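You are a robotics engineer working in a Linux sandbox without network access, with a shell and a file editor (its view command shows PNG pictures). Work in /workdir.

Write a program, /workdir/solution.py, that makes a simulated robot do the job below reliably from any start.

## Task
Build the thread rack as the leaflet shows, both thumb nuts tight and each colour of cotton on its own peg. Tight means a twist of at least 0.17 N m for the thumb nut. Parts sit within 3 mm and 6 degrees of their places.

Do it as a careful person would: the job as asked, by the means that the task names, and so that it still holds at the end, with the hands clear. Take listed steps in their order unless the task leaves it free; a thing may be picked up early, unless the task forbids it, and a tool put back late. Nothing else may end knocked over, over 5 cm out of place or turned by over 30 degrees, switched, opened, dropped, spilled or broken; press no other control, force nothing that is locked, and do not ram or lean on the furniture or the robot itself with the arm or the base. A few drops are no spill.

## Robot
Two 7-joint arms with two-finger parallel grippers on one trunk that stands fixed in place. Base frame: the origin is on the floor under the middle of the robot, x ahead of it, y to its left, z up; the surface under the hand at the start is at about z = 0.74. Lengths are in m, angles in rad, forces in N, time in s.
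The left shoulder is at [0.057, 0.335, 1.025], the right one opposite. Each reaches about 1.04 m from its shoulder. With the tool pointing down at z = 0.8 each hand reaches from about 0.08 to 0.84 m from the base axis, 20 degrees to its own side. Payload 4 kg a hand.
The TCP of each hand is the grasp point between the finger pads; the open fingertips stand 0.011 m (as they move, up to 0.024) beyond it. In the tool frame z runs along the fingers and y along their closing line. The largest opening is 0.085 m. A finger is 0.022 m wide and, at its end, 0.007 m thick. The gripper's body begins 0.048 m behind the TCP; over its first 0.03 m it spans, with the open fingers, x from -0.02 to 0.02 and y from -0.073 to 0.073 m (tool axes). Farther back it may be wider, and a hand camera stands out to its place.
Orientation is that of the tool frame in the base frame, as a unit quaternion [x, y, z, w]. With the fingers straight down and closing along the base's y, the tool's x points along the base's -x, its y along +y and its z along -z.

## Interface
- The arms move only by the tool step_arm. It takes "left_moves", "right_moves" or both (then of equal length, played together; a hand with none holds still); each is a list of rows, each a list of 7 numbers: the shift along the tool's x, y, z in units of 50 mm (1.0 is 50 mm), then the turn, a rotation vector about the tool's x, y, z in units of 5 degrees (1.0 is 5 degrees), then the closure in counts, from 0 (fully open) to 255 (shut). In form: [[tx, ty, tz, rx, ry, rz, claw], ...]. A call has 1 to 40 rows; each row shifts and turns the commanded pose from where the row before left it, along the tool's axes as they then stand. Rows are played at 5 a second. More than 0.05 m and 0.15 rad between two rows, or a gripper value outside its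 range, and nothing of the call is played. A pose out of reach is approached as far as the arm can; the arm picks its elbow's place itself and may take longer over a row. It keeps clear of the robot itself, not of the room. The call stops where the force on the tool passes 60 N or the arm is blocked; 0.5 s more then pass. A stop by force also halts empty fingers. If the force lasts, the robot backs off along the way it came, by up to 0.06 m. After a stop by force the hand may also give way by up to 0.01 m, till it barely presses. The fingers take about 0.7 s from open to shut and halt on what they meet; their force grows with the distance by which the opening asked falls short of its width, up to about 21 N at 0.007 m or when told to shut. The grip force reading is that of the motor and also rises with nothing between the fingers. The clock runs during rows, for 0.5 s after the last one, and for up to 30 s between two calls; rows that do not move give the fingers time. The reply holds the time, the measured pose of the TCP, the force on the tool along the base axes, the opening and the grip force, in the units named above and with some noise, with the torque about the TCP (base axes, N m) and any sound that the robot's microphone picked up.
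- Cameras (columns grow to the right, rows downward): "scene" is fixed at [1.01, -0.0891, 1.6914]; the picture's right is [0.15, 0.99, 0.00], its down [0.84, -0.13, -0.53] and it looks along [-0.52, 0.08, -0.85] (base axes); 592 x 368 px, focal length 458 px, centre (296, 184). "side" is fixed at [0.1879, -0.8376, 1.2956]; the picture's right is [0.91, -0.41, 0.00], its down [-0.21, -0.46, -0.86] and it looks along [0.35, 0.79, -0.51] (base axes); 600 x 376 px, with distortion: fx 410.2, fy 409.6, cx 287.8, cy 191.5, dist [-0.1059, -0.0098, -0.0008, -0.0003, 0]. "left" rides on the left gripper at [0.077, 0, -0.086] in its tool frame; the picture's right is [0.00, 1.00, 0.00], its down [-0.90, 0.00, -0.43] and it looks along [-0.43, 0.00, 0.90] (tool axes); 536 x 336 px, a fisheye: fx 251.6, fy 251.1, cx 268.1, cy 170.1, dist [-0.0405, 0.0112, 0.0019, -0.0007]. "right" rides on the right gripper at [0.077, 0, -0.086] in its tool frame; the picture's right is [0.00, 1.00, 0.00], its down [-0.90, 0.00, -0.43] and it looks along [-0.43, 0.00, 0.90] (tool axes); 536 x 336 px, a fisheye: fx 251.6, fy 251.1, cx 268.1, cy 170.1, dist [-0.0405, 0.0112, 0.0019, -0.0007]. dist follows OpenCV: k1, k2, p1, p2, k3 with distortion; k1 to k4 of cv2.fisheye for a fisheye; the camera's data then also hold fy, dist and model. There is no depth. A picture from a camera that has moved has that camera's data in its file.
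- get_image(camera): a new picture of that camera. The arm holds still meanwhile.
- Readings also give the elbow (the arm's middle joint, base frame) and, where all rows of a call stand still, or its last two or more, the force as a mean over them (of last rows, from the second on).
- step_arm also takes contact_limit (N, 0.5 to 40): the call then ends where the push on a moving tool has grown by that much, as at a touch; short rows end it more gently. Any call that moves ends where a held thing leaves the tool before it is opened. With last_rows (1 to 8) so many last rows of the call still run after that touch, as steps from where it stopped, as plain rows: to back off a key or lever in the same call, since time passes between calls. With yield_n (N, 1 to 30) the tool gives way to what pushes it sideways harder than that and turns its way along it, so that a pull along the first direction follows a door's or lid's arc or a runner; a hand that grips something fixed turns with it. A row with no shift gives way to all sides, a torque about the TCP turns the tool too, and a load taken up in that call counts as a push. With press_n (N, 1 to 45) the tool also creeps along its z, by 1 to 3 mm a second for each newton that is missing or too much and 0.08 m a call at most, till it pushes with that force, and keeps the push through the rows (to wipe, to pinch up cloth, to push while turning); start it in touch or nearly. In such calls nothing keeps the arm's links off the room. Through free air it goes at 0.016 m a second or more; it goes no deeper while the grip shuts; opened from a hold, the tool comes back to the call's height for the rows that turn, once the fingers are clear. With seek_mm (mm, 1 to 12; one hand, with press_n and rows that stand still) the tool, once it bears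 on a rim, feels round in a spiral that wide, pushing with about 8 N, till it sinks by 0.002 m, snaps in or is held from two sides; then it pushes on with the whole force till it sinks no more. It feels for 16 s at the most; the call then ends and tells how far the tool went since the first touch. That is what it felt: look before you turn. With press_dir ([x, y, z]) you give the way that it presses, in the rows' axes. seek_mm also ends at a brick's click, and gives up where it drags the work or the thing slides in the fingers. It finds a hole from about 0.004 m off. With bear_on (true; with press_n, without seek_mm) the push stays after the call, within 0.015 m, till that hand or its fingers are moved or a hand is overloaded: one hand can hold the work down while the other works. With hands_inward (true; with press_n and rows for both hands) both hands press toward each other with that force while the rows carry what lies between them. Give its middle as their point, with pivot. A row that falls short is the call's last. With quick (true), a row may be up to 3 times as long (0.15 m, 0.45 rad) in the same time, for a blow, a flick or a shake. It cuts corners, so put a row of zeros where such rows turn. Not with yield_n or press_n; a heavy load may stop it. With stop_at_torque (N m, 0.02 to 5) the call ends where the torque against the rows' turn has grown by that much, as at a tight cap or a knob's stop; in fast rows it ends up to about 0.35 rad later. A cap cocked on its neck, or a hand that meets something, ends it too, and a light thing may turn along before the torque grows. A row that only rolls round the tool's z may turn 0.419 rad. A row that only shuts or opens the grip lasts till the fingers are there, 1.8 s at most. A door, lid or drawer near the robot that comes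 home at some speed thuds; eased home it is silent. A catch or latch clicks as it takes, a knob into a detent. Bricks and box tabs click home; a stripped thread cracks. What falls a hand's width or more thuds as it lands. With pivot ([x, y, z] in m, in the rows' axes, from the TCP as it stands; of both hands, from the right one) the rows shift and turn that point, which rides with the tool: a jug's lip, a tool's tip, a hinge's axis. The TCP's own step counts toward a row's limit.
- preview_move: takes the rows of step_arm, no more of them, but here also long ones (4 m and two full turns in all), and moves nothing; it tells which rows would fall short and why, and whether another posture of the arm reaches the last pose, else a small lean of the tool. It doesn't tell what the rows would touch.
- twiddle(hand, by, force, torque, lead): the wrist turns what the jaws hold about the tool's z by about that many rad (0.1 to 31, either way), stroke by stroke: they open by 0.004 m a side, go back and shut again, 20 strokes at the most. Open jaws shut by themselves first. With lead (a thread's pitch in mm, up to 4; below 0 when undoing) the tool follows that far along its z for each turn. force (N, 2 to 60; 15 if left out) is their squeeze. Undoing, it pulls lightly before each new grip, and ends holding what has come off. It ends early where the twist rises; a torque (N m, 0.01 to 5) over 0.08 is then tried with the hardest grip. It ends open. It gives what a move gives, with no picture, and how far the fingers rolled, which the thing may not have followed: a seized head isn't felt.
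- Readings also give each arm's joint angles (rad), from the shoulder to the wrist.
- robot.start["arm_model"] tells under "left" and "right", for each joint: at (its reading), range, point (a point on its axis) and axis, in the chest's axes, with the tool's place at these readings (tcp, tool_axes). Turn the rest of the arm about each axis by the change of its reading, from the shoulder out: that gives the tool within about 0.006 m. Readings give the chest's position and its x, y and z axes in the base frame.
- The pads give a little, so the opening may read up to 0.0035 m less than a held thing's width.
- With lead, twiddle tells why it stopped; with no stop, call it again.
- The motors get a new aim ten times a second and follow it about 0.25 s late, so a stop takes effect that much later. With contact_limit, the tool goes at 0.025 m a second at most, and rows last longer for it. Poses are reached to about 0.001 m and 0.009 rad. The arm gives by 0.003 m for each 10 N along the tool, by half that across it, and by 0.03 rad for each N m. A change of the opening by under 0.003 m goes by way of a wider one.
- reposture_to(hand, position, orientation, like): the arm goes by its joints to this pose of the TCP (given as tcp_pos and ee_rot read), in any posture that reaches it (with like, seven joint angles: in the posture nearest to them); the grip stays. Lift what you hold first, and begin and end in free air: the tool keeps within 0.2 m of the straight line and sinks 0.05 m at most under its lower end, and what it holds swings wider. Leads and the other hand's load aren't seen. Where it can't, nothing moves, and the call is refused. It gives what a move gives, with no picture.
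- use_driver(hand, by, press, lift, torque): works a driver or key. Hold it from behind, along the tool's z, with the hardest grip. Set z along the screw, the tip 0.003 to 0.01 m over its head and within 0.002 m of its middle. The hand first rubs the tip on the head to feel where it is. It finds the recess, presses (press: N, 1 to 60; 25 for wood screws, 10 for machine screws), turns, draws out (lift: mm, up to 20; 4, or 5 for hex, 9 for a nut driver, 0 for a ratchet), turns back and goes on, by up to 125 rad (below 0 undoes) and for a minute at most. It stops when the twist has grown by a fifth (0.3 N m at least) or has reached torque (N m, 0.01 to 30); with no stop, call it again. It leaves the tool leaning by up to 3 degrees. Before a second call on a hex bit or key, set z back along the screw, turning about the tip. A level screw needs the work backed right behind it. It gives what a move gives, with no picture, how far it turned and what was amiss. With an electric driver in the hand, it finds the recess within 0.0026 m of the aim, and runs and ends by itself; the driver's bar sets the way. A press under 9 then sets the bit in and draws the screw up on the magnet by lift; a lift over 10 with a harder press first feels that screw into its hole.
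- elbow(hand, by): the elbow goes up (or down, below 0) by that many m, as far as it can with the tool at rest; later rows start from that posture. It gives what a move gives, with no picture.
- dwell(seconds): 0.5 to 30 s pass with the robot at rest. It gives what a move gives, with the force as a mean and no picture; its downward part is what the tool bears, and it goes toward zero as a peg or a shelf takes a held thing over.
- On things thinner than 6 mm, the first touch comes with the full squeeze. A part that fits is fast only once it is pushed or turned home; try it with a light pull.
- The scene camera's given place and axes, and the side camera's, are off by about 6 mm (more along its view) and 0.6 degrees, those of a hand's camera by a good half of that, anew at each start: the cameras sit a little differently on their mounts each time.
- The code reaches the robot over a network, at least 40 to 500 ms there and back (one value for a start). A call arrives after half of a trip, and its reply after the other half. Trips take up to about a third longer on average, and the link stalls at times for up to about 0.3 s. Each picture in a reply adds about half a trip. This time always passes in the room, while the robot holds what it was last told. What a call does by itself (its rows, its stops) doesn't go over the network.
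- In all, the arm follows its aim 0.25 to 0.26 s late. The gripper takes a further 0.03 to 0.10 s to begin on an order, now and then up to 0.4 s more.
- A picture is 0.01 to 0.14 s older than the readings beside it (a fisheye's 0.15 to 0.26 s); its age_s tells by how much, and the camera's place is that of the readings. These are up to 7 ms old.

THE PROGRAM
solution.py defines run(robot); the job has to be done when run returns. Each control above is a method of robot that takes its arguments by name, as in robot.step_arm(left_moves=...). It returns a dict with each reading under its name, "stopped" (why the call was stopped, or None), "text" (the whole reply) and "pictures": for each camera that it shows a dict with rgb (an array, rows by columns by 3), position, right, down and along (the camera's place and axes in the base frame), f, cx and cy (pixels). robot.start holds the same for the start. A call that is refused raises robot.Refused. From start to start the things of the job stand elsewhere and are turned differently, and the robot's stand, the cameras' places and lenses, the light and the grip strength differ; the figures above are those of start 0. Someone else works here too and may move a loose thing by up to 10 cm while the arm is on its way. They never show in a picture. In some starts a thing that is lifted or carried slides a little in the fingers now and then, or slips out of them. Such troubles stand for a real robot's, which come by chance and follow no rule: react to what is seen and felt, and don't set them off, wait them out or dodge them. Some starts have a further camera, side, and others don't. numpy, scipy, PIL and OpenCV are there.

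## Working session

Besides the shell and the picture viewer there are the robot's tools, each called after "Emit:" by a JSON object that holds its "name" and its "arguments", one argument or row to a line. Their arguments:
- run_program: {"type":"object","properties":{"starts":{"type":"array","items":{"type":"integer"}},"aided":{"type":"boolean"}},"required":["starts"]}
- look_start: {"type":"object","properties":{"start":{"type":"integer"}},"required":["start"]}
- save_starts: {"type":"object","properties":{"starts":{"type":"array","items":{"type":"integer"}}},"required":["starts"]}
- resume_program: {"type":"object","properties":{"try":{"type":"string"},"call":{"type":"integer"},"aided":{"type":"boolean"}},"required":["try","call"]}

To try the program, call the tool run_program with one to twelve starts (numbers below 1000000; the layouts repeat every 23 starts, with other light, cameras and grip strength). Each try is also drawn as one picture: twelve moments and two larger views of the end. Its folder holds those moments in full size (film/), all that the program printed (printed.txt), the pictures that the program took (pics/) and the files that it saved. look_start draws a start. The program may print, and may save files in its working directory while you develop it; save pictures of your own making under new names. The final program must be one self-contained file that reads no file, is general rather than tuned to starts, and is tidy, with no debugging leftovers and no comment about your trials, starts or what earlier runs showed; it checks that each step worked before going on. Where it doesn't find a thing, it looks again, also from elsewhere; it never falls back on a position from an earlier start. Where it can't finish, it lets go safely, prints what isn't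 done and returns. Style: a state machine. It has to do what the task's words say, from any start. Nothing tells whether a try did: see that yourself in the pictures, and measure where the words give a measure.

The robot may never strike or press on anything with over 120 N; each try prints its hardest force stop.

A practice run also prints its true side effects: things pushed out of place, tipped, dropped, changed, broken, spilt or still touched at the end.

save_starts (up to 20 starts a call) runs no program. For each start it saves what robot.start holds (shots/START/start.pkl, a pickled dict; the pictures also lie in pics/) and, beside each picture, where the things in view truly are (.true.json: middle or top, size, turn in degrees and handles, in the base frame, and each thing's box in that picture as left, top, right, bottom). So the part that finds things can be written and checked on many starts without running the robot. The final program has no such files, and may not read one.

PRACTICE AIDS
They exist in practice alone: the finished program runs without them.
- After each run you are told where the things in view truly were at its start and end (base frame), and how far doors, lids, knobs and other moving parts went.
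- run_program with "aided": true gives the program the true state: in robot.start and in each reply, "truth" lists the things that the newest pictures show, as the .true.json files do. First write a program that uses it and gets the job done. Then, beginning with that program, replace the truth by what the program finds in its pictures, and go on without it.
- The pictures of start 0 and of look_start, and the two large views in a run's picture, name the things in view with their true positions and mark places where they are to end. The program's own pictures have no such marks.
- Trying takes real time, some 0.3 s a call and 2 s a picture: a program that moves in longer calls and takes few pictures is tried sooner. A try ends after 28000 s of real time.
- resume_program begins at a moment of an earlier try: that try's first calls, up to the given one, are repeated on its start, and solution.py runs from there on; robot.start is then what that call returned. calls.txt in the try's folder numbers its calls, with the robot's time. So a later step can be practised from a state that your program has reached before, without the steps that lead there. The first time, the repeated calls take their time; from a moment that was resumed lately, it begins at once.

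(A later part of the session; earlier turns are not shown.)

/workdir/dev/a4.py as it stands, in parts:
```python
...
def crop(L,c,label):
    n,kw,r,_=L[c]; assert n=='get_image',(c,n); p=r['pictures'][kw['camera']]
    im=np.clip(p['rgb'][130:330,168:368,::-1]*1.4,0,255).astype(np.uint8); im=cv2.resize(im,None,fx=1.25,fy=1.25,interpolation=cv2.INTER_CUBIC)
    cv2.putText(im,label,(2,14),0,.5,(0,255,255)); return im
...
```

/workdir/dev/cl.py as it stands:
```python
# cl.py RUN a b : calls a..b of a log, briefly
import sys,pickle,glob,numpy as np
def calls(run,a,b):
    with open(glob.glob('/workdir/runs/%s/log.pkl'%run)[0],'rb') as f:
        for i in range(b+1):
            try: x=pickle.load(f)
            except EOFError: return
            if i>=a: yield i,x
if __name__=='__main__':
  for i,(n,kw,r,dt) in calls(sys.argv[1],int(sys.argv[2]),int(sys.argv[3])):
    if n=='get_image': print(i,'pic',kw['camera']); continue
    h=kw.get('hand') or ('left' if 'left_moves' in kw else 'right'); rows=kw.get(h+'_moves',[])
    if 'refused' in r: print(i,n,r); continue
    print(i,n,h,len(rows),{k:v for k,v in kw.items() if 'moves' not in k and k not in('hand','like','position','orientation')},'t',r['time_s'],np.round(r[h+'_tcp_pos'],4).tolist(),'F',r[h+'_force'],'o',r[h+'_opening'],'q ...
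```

```bash
cd /workdir; ls runs | tail -15; cat runs/026_start84/notes.txt | cut -c1-220 | head -90
```

```text
023_start60
024_start60
025_start46
026_start108
026_start71
026_start73
026_start74
026_start75
026_start77
026_start80
026_start82
026_start83
026_start84
026_start88
026_start89
   0.0 c0 p0 == unfold base cpu 1
   3.1 c2 p0 afresh left [ 2.4 -0.7  1.4  1.3  0.7  1.9  2.4]
  13.6 c3 p0 afresh right [ 0.   0.3 -0.7  1.2  0.2  1.7  2.5]
  22.0 c4 p0 == look_round base cpu 1
  66.1 c30 p10 boards [(np.float64(1.26), [454, 252]), (np.float64(0.99), [862, -167]), (np.float64(0.91), [666, 123]), (np.float64(0.91), [377, 177]), (np.float64(0.76), [493, 251]), (np.float64(0.76), [588, 44])]
  66.1 c30 p10 == survey base cpu 12
 241.0 c125 p50 confirm side 0.69 0.69 773 [ 0.1 -0.1 -0.   0.   0.  -0. ]
 241.0 c125 p50 confirm side 0.66 0.66 791 [-0.2  0.   0.  -0.  -0.   0. ]
 241.0 c125 p50 found rail 3 [(0.88, [863, -166, 775], 0), (0.83, [815, -210, 775], 0), (0.82, [767, -254, 775], 0)]
 241.0 c125 p50 found tie bar 1 [(0.73, [491, 286, 761], 0)]
 241.0 c125 p50 found reel 12 [(0.68, [471, 392, 777], 1), (0.67, [459, 15, 760], 0), (0.67, [761, 149, 760], 0), (0.65, [302, 301, 761], 1), (0.64, [367, 89, 760], 2), (0.63, [421, 44, 760], 0), (0.61, [549, 422, 760], 
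 241.0 c125 p50 tumbled [(0.51, 748, 0), (0.51, 748, 0), (0.51, 748, 3)] [512.8 -18.7 748.6]
 241.0 c125 p50 tumbled [(0.58, 764, 0), (0.58, 764, 0), (0.61, 765, 4)] [401.7 127.9 765.7]
 241.0 c125 p50 found thumb nut 2 [(0.58, [401, 127, 764], 0), (0.51, [512, -18, 748], 0)]
 241.0 c125 p50 == look_closer base cpu 26
 241.0 c125 p50 == choose base cpu 26
 241.0 c125 p50 == plan left side cpu 26
 241.0 c125 p50 plan left side left 4.75 pitch 59.91 grip [  0.  -35.3  51.4] from [951.7 -85.8 836.3] stop None
 241.0 c125 p50 == pick left side cpu 27
 264.5 c130 p51 confirm side 0.61 0.62 170 [-0.2  0.  -0.  -0.   0.  -0. ]
 270.3 c132 p51 down None [ 1.2  0.1 -0.7 -0.3  0.1 -0.2] [0.1 0.2 0. ]
 271.9 c133 p51 shut 9.80 [-0.1  0.1  0.3]
 274.4 c135 p52 hold side firm 0.61 102 [ 0.3 -0.1  0.5 -0.   0.  -0.1] loose 0.63 101 [ 0.6 -0.1 -0.8 -0.1  0.9 -0.2]
 274.4 c135 p52 == place left side cpu 28
 279.0 c137 p52 TROUBLE the left hand was stopped on its way: stopped in row 7 (left hand): the held thing left the tool; the commanded pose is now the measured one
 279.0 c137 p52 == mind_load left side cpu 28
 280.2 c138 p52 == search_near left side cpu 28
 314.4 c156 p59 confirm side 0.60 0.60 716 [-0.   0.   0.  -0.   0.   0.1]
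 314.4 c156 p59 found side 1 []
 314.4 c156 p59 == search_all left side cpu 33
 404.9 c214 p87 confirm side 0.60 0.60 672 [-0.4 -0.1  0.  -0.   0.   0.1]
 404.9 c214 p87 found side 1 []
 404.9 c214 p87 == choose left side cpu 62
 404.9 c214 p87 == plan left side cpu 62
 404.9 c214 p87 plan left side left 4.16 pitch 74.98 grip [-0.  15.6 74.8] from [ 909.5 -124.5  836.4] stop None
 404.9 c214 p87 == pick left side cpu 62
 445.7 c220 p88 confirm side 0.59 0.59 120 [ 0.5  0.5 -0.  -0.   0.   0.2]
 452.4 c222 p88 down None [ 1.1 -0.8  1.  -0.2  0.2 -0. ] [-0.9 -0.1  0. ]
 453.9 c223 p88   homed [ 0.5 -0.1  0.4 -0.2  0.3  0. ] [ 0.3 -0.7  0. ]
 455.4 c224 p88 shut 10.30 [0.3 0.1 0.1]
 458.0 c226 p89 hold side firm 0.65 94 [-0.2  0.1 -0.8  0.2  0.   0. ] loose 0.63 93 [-0.6  0.2 -0.6  0.2  0.4  0.1]
 458.0 c226 p89 == place left side cpu 62
 464.9 c227 p89 elbow left 0.10 0.02 [ 0.2  1.5 -0.5  0.6 -1.5  0.3  2.1]
 477.4 c233 p90 hold side firm 0.66 94 [-0.2  0.1 -0.9  0.1  0.  -0.2] loose 0.65 92 [-0.5  0.2 -0.6  0.2  0.2 -0.2]
 477.4 c233 p90 locate 0.74 105 [-0.7 -0.7 -0.   0.   0.  -0.1]
 480.2 c235 p91 hold side firm 0.63 94 [-0.2  0.1 -0.9  0.1 -0.  -0.2] loose 0.62 93 [-0.3  0.1 -0.7  0.1  0.1 -0.2]
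 480.2 c235 p91 locate 0.78 218 [-0.  -0.1 -0.   0.   0.   0. ]
 486.5 c238 p92 hold side firm 0.61 94 [-0.2  0.1 -0.9  0.2 -0.  -0.2] loose 0.59 92 [-0.6  0.2 -0.5  0.3  0.3 -0.2]
 486.5 c238 p92 locate 0.79 226 [ 0.  -0.1 -0.   0.   0.  -0. ]
 486.5 c238 p92 PECK left side 0 [ 0. -3.] -> [-0.2 -2.6  3.9  0.2 -2.3 13.2] free [-0.9 -0.5 -0.1]
 492.1 c241 p93 hold side firm 0.59 94 [-0.2  0.1 -0.9  0.1 -0.  -0.3] loose 0.57 92 [-0.6  0.1 -0.5  0.1  0.3 -0.3]
 492.1 c241 p93 locate 0.78 221 [-0.1 -0.2 -0.  -0.   0.  -0. ]
 492.1 c241 p93 PECK left side 1 [0.  0.5] -> [-0.4  1.1  4.2  0.3  1.1  4.2] free [ 0.4 -1.5 -1.1]
 494.9 c243 p94 hold side firm 0.60 94 [-0.2  0.  -0.9  0.  -0.  -0.4] loose 0.58 92 [-0.4 -0.  -0.6 -0.   0.2 -0.4]
 494.9 c243 p94 locate 0.78 203 [-0.2  0.1 -0.   0.   0.  -0. ]
 494.9 c243 p94 HOME left side [-0.3  1.4 -0.3  0.2  1.4 -0.5] [ 0.7 -0.7  0.7]
 494.9 c243 p94 == check left side cpu 62
 501.1 c247 p95 locate 0.62 112 [-0.   0.1 -0.   0.   0.  -0.2]
 501.1 c247 p95   refit left side 0.60 119 [-0.   0.3 -0.  -0.   0.   0.1] off [ 0.1  0.3 -0.  -0.1  0.3 -0. ]
 501.1 c247 p95   astray 0.60 [ 0.3  1.2 -1.  -0.4  1.2 -1. ]
 501.1 c247 p95 == choose left side cpu 62
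 501.1 c247 p95 == plan right side cpu 62
 501.1 c247 p95 TROUBLE no right side is in sight
 501.1 c247 p95 == search_all right side cpu 62
 501.1 c247 p95 afresh left [ 1.4  1.2  0.9  1.6 -2.5 -0.8  1. ]
 611.9 c312 p123 found side 1 []
 611.9 c312 p123 == choose right side cpu 84
 611.9 c312 p123 == plan right side cpu 84
 611.9 c312 p123 TROUBLE no right side is in sight
 611.9 c312 p123 == search_all right side cpu 84
 722.9 c372 p151 found side 1 []
 722.9 c372 p151 == choose right side cpu 106
 722.9 c372 p151 == plan right side cpu 106
 722.9 c372 p151 TROUBLE no right side is in sight
 722.9 c372 p151 == search_all right side cpu 106
 835.7 c433 p179 found side 1 [(0.35, [392, 547, 745], 89)]
 835.7 c433 p179 == choose right side cpu 127
 835.7 c433 p179 == plan right side cpu 127
 835.7 c433 p179 plan right side left 11.20 pitch 0.01 grip [-21.3  78.  135. ] from [392.3 547.6 745. ] stop [829.8  -1.6 740. ]
 835.7 c433 p179 == pick right side cpu 129
 867.4 c438 p180 confirm side 0.02 0.06 126 [-0.5  0.6 -0.   0.   0.   0.7]
 867.4 c438 p180 TROUBLE the side is not where it was
 867.4 c438 p180 == search_near right side cpu 129
 889.9 c452 p187 found side 1 []
 889.9 c452 p187 == search_all right side cpu 136
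 989.0 c513 p215 found side 1 []
 989.0 c513 p215 == choose right side cpu 163
 989.0 c513 p215 == plan right side cpu 163
 989.0 c513 p215 TROUBLE no right side is in sight
 989.0 c513 p215 == search_all right side cpu 163
```

```bash
cd /workdir; wc -l src/*
```

```text
   117 src/00_head.py
     7 src/01_dbg.py
   139 src/10_solids.py
   168 src/20_parts.py
   202 src/30_vision.py
    99 src/32_search.py
    85 src/33_colours.py
   194 src/34_finding.py
   211 src/40_arm.py
   295 src/50_motion.py
   301 src/60_grasps.py
    79 src/65_steps.py
   428 src/70_handling.py
   367 src/80_job.py
  2692 total
```

```bash
cd /workdir; cat runs/026_start84/notes.txt | cut -c1-200 | tail -n +91 | head -60; cat runs/026_start84/printed.txt | cut -c1-200 | head -30; ls runs/026_start84 runs/026_start84/film
```

```text
1105.8 c574 p243 found side 1 [(0.3, [800, -179, 771], 89)]
1105.8 c574 p243 == choose right side cpu 188
1105.8 c574 p243 == plan right side cpu 188
1105.8 c574 p243 plan right side left 15.27 pitch 23.54 grip [-14.8  84.3 136.4] from [ 800.8 -179.7  771.1] stop None
1105.8 c574 p243 == pick right side cpu 190
1137.5 c577 p244 confirm side 0.18 0.20 168 [-1.4 -0.2 -0.   0.  -0.  -1. ]
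1137.5 c577 p244 TROUBLE the side is not where it was
1137.5 c577 p244 == search_near right side cpu 190
1177.1 c597 p251 found side 1 []
1177.1 c597 p251 == search_all right side cpu 197
1278.5 c658 p279 found side 1 []
1278.5 c658 p279 == choose right side cpu 224
1278.5 c658 p279 == plan right side cpu 224
1278.5 c658 p279 TROUBLE no right side is in sight
1278.5 c658 p279 == search_all right side cpu 224
1366.7 c701 p300 afresh left [ 2.8  0.8  2.7  2.2 -0.3  1.4  0. ]
1407.7 c720 p307 found side 1 [(0.31, [801, -180, 771], 89)]
1407.7 c720 p307 == choose right side cpu 250
1407.7 c720 p307 == plan right side cpu 250
1407.7 c720 p307 plan right side right 18.20 pitch 15.00 grip [-23.5  78.  128.7] from [ 801.  -180.1  771. ] stop [639.5  22.7 766. ]
1407.7 c720 p307 == pick right side cpu 252
1439.6 c723 p308 confirm side 0.06 0.36 80 [ 4.3 -0.9  0.  -0.   0.  -0.5]
1439.6 c723 p308 == plan right side cpu 252
1439.6 c723 p308 plan right side right 19.71 pitch 15.00 grip [-23.5  78.  128.7] from [ 805.3 -181.   771. ] stop [639.5  22.7 766. ]
1439.6 c723 p308 == pick right side cpu 254
1443.4 c725 p309 confirm side 0.36 0.36 79 [ 0.9 -0.1 -0.  -0.  -0.   0.1]
1447.0 c726 p309 down None [-0.4  0.2  0.9  0.3 -0.1  0.1] [-0.2  0.   0.1]
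1448.6 c727 p309 shut 0.00 [-0.1 -0.1 -0.2]
1452.4 c729 p309 TROUBLE the side could not be grasped
1452.4 c729 p309 == search_near right side cpu 254
1476.9 c744 p316 found side 1 []
1476.9 c744 p316 == search_all right side cpu 261
1575.5 c805 p344 found side 1 []
1575.5 c805 p344 == choose right side cpu 288
1575.5 c805 p344 == plan right side cpu 288
1575.5 c805 p344 TROUBLE no right side is in sight
1575.5 c805 p344 == finish right side cpu 288
1605.1 c806 p344 real 2149.66 began 08:06:12
left side: the left hand was stopped on its way: stopped in row 7 (left hand): the held thing left the tool; the commanded pose is now the measured one
right side: no right side is in sight
right side: no right side is in sight
right side: no right side is in sight
right side: the side is not where it was
right side: no right side is in sight
right side: the side is not where it was
right side: no right side is in sight
right side: the side could not be grasped
right side: no right side is in sight
Not done, or not in place: right side, bottom rail, middle rail, top rail, white reel, grey reel, brown reel, black reel, green reel, teal reel, blue reel, purple reel, red reel, orange reel, yellow r
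runs/026_start84:
calls.txt
film
film.png
log.pkl
notes.txt
pics
printed.txt
solution.py
states.pkl

runs/026_start84/film:
00_0s.png
01_48s.png
02_107s.png
03_155s.png
04_258s.png
05_358s.png
06_572s.png
07_788s.png
08_975s.png
09_1142s.png
10_1408s.png
11_1605s.png
```

View /workdir/runs/026_start84/film.png

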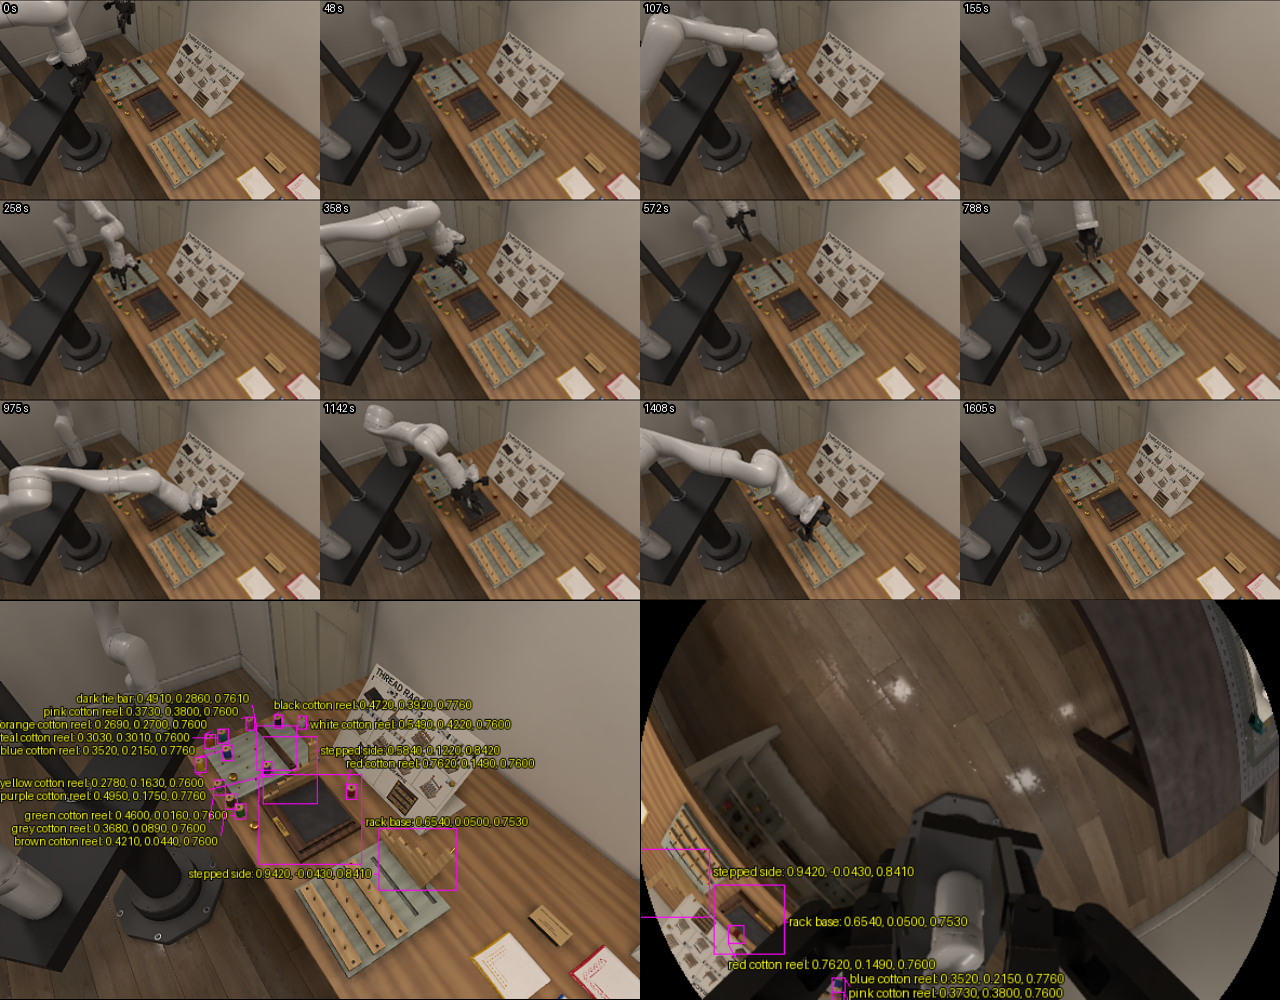

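```bash
cd /workdir; cat src/34_finding.py; cat dev/s1.py
```

```text
def overlap(one, other, share=0.04):
    """Whether two things would stand in the same place."""
    if np.linalg.norm(one.centre - other.centre) > one.shape.size + other.shape.size:
        return False
    if len(one.shape.core) > len(other.shape.core):
        one, other = other, one
    inside = apply(inverse(other.pose) @ one.pose, one.shape.core)
    return np.mean(other.shape.body.distance(as_balls(inside)) < 0) > share


def behind(thing, other):
    x, _, z = apply(inverse(other.pose), thing.centre)
    return other.shape is LEAFLET and abs(x) < 0.21 and z < 5 * MM


def best_of(candidates, count, known, least):
    """The best candidates that stand clear of one another and of the known things."""
    chosen = []
    for candidate in sorted(candidates, key=lambda thing: -thing.score):
        if len(chosen) < count and candidate.score >= least \
                and not any(overlap(candidate, other) for other in [*known, *chosen]):
            chosen.append(candidate)
    return chosen


def find_boards(sweep, known):
    """The kit's two boards; the one with the slots is half hidden, so the sides that stand in it point the way."""
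    def fitted(things, others):
        return [fit(thing, sweep.views, others, LEVEL, (6, 4, 3)) for thing in things]

    sides = best_of(fitted(sweep.propose(SIDES, RESTS[SIDES][0], 12), known), 1, known, 0.25)
    under = [Thing(BOARD, pair.pose @ inverse(level_frame(np.array([np.mean(KIT_SLOTS), 0, 6]) * MM, np.pi))) for pair in sides]
    boards = fitted(under + sweep.propose(BOARD, RESTS[BOARD][0], 20), known + sides)
    for board in boards:
        board.score += framing(board, sweep.views, known + sides)
    for board in under:
        board.score += sides[0].score
    note("boards", [(round(board.score, 2), (board.centre[:2] / MM).astype(int).tolist()) for board in sorted(boards, key=lambda board: -board.score)[:6]])  # DBG
    return best_of(boards, 2, known, 0.55)


def find_layout(views):
    """The leaflet, the base, the boards and the sides in their slots, as far as distant views show them."""
    sweep, found = Sweep(views, box((120, 1150), (-1000, 1000), (0, 1)), 4 * MM), []
    for shape in (LEAFLET, BASE):
        found += best_of([fit(thing, views, found, LEVEL, (6, 4, 3)) for thing in sweep.propose(shape, RESTS[shape][0], 6)],
                         1, found, 0.38)
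    found += find_boards(sweep, found)
    if found:
        adjust(found, views, found, (4, 3, 2))
    slots = [board.pose @ end @ level_frame((x * MM, 0, 6 * MM), yaw) for board in found if board.shape is BOARD
             for end in BOARD.symmetries for x in KIT_SLOTS for yaw in (0, np.pi)]
    return found + best_of([fit(Thing(SIDE, pose), views, found, LEVEL, (4, 3, 2)) for pose in slots], 2, [], 0.3)


def area_round(points, margin):
    """The smallest level rectangle round the points, widened by the margin, with its x the long way."""
    centre, size, degrees = cv2.minAreaRect(np.asarray(points)[:, :2].astype(np.float32, order="C"))
    pose = level_frame([*centre, TABLE + 0.02], np.radians(degrees) + (size[1] > size[0]) * np.pi / 2)
    return Solid(pose, np.array([max(size) / 2 + margin, min(size) / 2 + margin, 0.1]))


def raster(area, spacing):
    """Points that cover the area, row by row to and fro."""
    xs, ys = (np.linspace(-half, half, 2 + int(2 * half / spacing)) for half in area.half[:2])
    return apply(area.pose, [(x, y, 0) for row, x in enumerate(xs) for y in (ys[::-1] if row % 2 else ys)])


def views_on(point, views, count):
    """The views that show the point best."""
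    def remoteness(view):
        pixel = view.project(point)
        if not view.frames(pixel, 12) or not view.free[int(pixel[1]), int(pixel[0])]:
            return np.inf
        return np.linalg.norm(view.pose[:3, 3] - point)

    return [view for view in sorted(views, key=remoteness)[:count] if remoteness(view) < np.inf]


def underside(thing, others):
    """The thing's gap to whatever could bear it, the table included; below 0 where it cuts into something."""
    points = apply(thing.pose, np.vstack([thing.shape.corners, thing.shape.edges[:, :3]]))
    near = Solids([solid for other in others if other is not thing and other.shape is not LEAFLET for solid in other.solids])
    return min(points[:, 2].min() - TABLE, near.distance(as_balls(points)).min())


def settle(thing, views, others):
    """Sets the thing squarely on the table, a board or the base, if the pictures bear that out as well."""
    up = thing.pose[2, :3]
    square = np.round(up) if thing.shape.turns < 24 or abs(up[2]) > 0.5 else unit(up * [1, 1, 0])
    if up @ square < np.cos(0.2) or np.linalg.norm(square) > 1.01:
        return thing
    level = Thing(thing.shape, thing.pose)
    nudge([level], level.centre, np.r_[0, 0, 0, np.cross(thing.pose[:3, :3] @ square, Z)])
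    heights = TABLE + np.array([*LEVELS, 6] if thing.shape is SIDE else LEVELS) * MM
    lowest = apply(level.pose, thing.shape.corners)[:, 2].min()
    height = heights[np.argmin(np.abs(heights - lowest))]
    if abs(height - lowest) < 4.5 * MM:
        level.pose = thing.shape.resting(level.pose, height)
        fit(level, views, [other for other in others if other is not thing], LEVEL, (2, 2))
        if level.score > thing.score - 0.04 - 0.015 * max(height - lowest, 0) / MM:
            thing.pose, thing.score = level.pose, level.score
    return thing


def is_doubtful(thing, views):
    """Whether a loose thing lies askew, suits the pictures poorly or has hardly been seen from near by."""
    near = [view for view in views_on(thing.centre, views, 3) if np.linalg.norm(view.pose[:3, 3] - thing.centre) < 0.4]
    return thing.score < 0.5 or len(near) < 3 or abs(np.sin(2 * tilt_of(thing.pose))) * thing.shape.size > 4 * MM


def hollow(nut, views, others):
    """From 1 where the nut's hole shows dark as it should to -1 where it does not; 0 where it faces away."""
    contrasts = []
    for view in views:
        hole, collar = (colours_of(nut, np.c_[radius * MM * AROUND, np.tile(-Z, (16, 1))], view, others)
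                        for radius in (1, 5.5))
        if len(hole) and len(collar):
            contrasts.append(np.median(collar) - np.median(hole))
    return np.clip(np.median(contrasts) / 0.2 - 1, -1, 1) if contrasts else 0.0


def is_borne(thing, others):
    """Whether the thing stands over the table or on another thing, without cutting into any."""
    foot = np.r_[thing.centre[:2], apply(thing.pose, thing.shape.corners)[:, 2].min() - MM]
    solids = Solids([solid for other in others if other is not thing for solid in other.solids])
    return (foot[2] < TABLE or solids.distance(as_balls([foot]))[0] < 0) and underside(thing, others) > -2 * MM


def tumbled(nut, views, others):
    """The nut in the attitude that suits the pictures best; its outline says little, so lying flat is preferred."""
    def merit(trial):
        return trial.score + 0.2 * hollow(trial, views, others)

    sight = np.mean([view.pose[:3, 3] for view in views], axis=0) - nut.centre
    flat = [Thing(NUT, rest) for rest in lying(NUT, UPRIGHT + UPSIDE_DOWN, LEVELS) for _ in range(2)]
    for trial, share in zip(flat, itertools.cycle((0, 1))):
        way = nut.centre - trial.centre
        trial.pose = shifted(trial.pose, (way - share * sight * way[2] / sight[2]) * [1, 1, 0])
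    flat = [trial for trial in flat if is_borne(fit(trial, views, others, LEVEL, (4, 2, 2)), others)]
    askew = [Thing(NUT, frame(nut.centre) @ attitude @ frame(-NUT.middle))
             for attitude in orientations(np.arange(5) * np.pi / 5, 8, 1)]
    askew = max((fit(trial, views, others, reaches=(3, 2)) for trial in [*askew, Thing(NUT, nut.pose)]), key=merit)
    fit(askew, views, others, reaches=(2, 2))
    note("tumbled", [(round(merit(t), 2), int(t.centre[2] / MM), int(np.degrees(tilt_of(t.pose)))) for t in [*sorted(flat, key=merit)[-2:], askew]], nut.centre / MM)  # DBG
    doubt = 0.15 if abs(askew.pose[2, 2]) > 0.97 else 0.07
    return max([*flat, askew], key=lambda trial: merit(trial) - doubt * (trial is askew))


def mark_slots(things):
    """Gives the board in which the sides stand its slots."""
    for board, side in itertools.product(things, repeat=2):
        x, y, _ = apply(inverse(board.pose), side.centre)
        if board.shape is BOARD and side.shape is SIDE and abs(x) < 0.15 and abs(y) < 0.02:
            board.shape, board.pose = SLOTTED, board.pose @ BOARD.symmetries[int(x < 0)]


def find_pins(views, known):
    """The pins on one half of the board that has no slots."""
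    return best_of([fit(Thing(PINS, board.pose @ end), views_on(apply(board.pose @ end, PINS.middle), views, 8), known, LEVEL, (2,))
                    for board in known if board.shape is BOARD for end in BOARD.symmetries], 1, [], 0.3)


def round_about(thing):
    """Guesses for a thing that may only have been nudged: as it was, and leaning either way if it is a side."""
    leans = (0, -0.09, 0.09, -0.18, 0.18, -0.27, 0.27) if thing.shape is SIDE else (0,)
    return [Thing(thing.shape, thing.pose @ turn(lean * Y)) for lean in leans]


def find(shape, count, sweep, known, guesses, doubtful):
    """Up to so many things of this shape; the guesses and the likelier ways of lying are tried first."""
    def proposals(rest):
        fresh = (thing for thing in sweep.propose(shape, rest, 30 + 5 * count)
                 if not any(overlap(thing, other, 0.25) or behind(thing, other) for other in known + sure))
        return itertools.islice(fresh, 4 + count - len(sure))

    candidates, sure = [], []
    for index, rest in enumerate(RESTS[shape]):
        for thing in [*guesses * (index == 0), *proposals(rest)]:
            views = views_on(thing.centre, sweep.views, 6)
            if fit(thing, views, known, reaches=(4, 2)).score < 0.3 or not looks_right(thing, views, known):
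                continue
            if shape is not NUT:
                candidates.append(settle(fit(thing, views, known, reaches=(3, 2)), views, known))
            elif not any(overlap(thing, other) for other in candidates):
                candidates.append(tumbled(thing, views, known))
        candidates = [thing for thing in candidates if abs(underside(thing, known)) < 3.5 * MM
                      and not any(behind(thing, other) for other in known)]
        sure = best_of(candidates, count, known, 0.42 if shape is NUT else 0.52)
        if len(sure) == count:
            break
    return best_of(candidates, count, known, 0.3) if doubtful else sure
# s1.py RUN call[,call..] [crop mm radius px]: pictures with the model drawn
from vt import *
from logs import *
from cl import calls
run=sys.argv[1]; want=[int(x) for x in sys.argv[2].split(',')]; last={}; ims=[]
crop=None if len(sys.argv)<4 else (np.array([float(x) for x in sys.argv[3].split(',')])/1000,int(sys.argv[4]))
for i,(n,kw,r,dt) in calls(run,0,max(want)):
    if n!='get_image' and 'refused' not in r: last=r
    if i in want:
        job=job_at(run,i); h=kw['camera']; v=View(r['pictures'][h],[x for x in job.rig.hands if x.name==h][0].camera,last[h+'_opening'])
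        ims.append(draw(v,[] if '--raw' in sys.argv else job.rig.things,s=1.2 if crop is None else 210/crop[1],crop=crop))
grid(ims,2 if crop is None else 3)
```

```bash
cd /workdir/dev; python3 cl.py 026_start84 130 160 | cut -c1-230 | head -40; python3 -c "
from PIL import Image
im=Image.open('/workdir/runs/026_start84/film/11_1605s.png'); print(im.size)
a=Image.open('/workdir/runs/026_start84/film/04_258s.png')
w,h=im.size
box=(int(w*.5),int(h*.5),int(w*.8),int(h*.85))
o=Image.new('RGB',(1400,520))
o.paste(a.crop(box).resize((700,520),Image.LANCZOS),(0,0));o.paste(im.crop(box).resize((700,520),Image.LANCZOS),(700,0));o.save('/workdir/v/a.png')"
```

```text
130 pic left
131 step_arm left 6 {} t 267.4 [0.9286, -0.0594, 0.8363] F [-0.6, 0.3, 0.5] o 0.024 q [0.12, 1.51, -0.92, 0.47, 0.23, 0.42, 0.85]  
132 step_arm left 10 {'contact_limit': 4} t 270.3 [0.9277, -0.0602, 0.7976] F [0.1, 0.2, 0.0] o 0.024 q [0.13, 1.58, -0.96, 0.44, 0.22, 0.4, 0.92]  
133 step_arm left 1 {} t 271.9 [0.9277, -0.0602, 0.798] F [0.0, 0.2, -0.3] o 0.0098 q [0.13, 1.58, -0.96, 0.44, 0.22, 0.4, 0.92]  
134 step_arm left 8 {} t 274.4 [0.9277, -0.0596, 0.8375] F [-0.5, -0.1, -1.1] o 0.0098 q [0.12, 1.51, -0.92, 0.48, 0.22, 0.43, 0.85]  
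135 pic left
136 step_arm left 11 {} t 277.3 [0.9011, -0.0823, 1.007] F [-1.4, -1.1, -0.3] o 0.0 q [0.19, 1.23, -0.73, 0.46, 0.21, 0.64, 0.44] stopped in row 7 (left hand): the held thing left the tool; the commanded pose is now the measured o
137 step_arm left 4 {} t 279.0 [0.9001, -0.0795, 1.0371] F [-0.4, -0.2, 0.0] o 0.0 q [0.21, 1.2, -0.72, 0.4, 0.21, 0.71, 0.42]  
138 step_arm left 1 {} t 280.2 [0.9001, -0.0795, 1.0372] F [0.2, 0.2, -0.1] o 0.0 q [0.21, 1.2, -0.72, 0.4, 0.21, 0.71, 0.42]  
139 step_arm left 5 {} t 282.4 [0.8289, -0.0392, 1.0046] F [0.0, 0.8, 0.2] o 0.0 q [0.29, 0.87, -0.29, 1.07, 0.31, 0.33, -0.1]  
140 pic left
141 step_arm left 5 {} t 285.2 [0.8089, -0.1284, 0.999] F [-0.4, -0.2, -0.1] o 0.0 q [0.79, 1.08, 0.22, 0.6, 0.53, 0.84, -0.47]  
142 pic left
143 step_arm left 5 {} t 287.9 [0.8134, -0.0415, 1.0013] F [-0.3, -0.5, 0.5] o 0.0 q [0.76, 0.92, 0.33, 0.96, 0.45, 0.59, -0.95]  
144 pic left
145 step_arm left 4 {} t 290.2 [0.7304, -0.0447, 1.0008] F [0.2, 0.5, -0.9] o 0.0 q [0.96, 0.78, 0.45, 1.29, 0.58, 0.48, -1.18]  
146 pic left
147 step_arm left 4 {} t 292.7 [0.7116, -0.1258, 1.002] F [-0.2, -1.0, 0.5] o 0.0 q [1.03, 0.87, 0.43, 1.08, 0.54, 0.66, -1.19]  
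148 pic left
149 step_arm left 7 {} t 295.9 [0.8644, -0.0413, 1.0006] F [-1.0, 0.1, 0.4] o 0.0 q [0.27, 0.97, -0.35, 0.87, 0.33, 0.44, -0.05]  
150 pic left
151 step_arm left 12 {} t 300.0 [0.8083, 0.384, 1.0754] F [-0.4, 0.3, -0.1] o 0.0 q [-0.26, 0.67, -0.33, 1.05, 0.21, 0.8, -0.05]  
152 step_arm left 12 {} t 303.4 [0.4833, 0.6906, 1.0678] F [-0.1, 0.4, -0.1] o 0.0 q [-0.85, 0.38, -0.18, 1.37, 0.04, 1.09, -0.01]  
153 step_arm left 10 {} t 307.2 [0.1379, 0.6799, 1.1461] F [-0.7, -0.1, 0.4] o 0.0 q [-1.27, 0.1, 0.1, 1.43, -0.01, 1.61, 0.02]  
154 step_arm right 14 {} t 311.1 [0.6409, -0.5886, 1.0715] F [-0.4, 0.6, 0.5] o 0.0849 q [-0.44, 0.52, -0.09, 1.15, 0.13, 1.1, -0.48]  
155 step_arm right 11 {} t 314.4 [0.8476, -0.2163, 1.0412] F [0.0, -0.9, -0.6] o 0.0849 q [0.14, 0.83, -0.12, 0.79, 0.25, 0.94, -0.8]  
156 pic right
157 step_arm right 6 {} t 322.1 [0.9371, -0.1196, 1.0095] F [1.4, -0.5, -0.9] o 0.0849 q [0.31, 1.01, -0.03, 0.7, 0.48, 0.6, -0.58]  
158 pic right
159 step_arm right 6 {} t 325.2 [0.8607, -0.2957, 1.0088] F [0.0, 0.2, 1.1] o 0.0849 q [-0.51, 0.97, -0.88, 1.12, 0.31, 0.49, 0.52]  
160 pic right
(640, 400)
```

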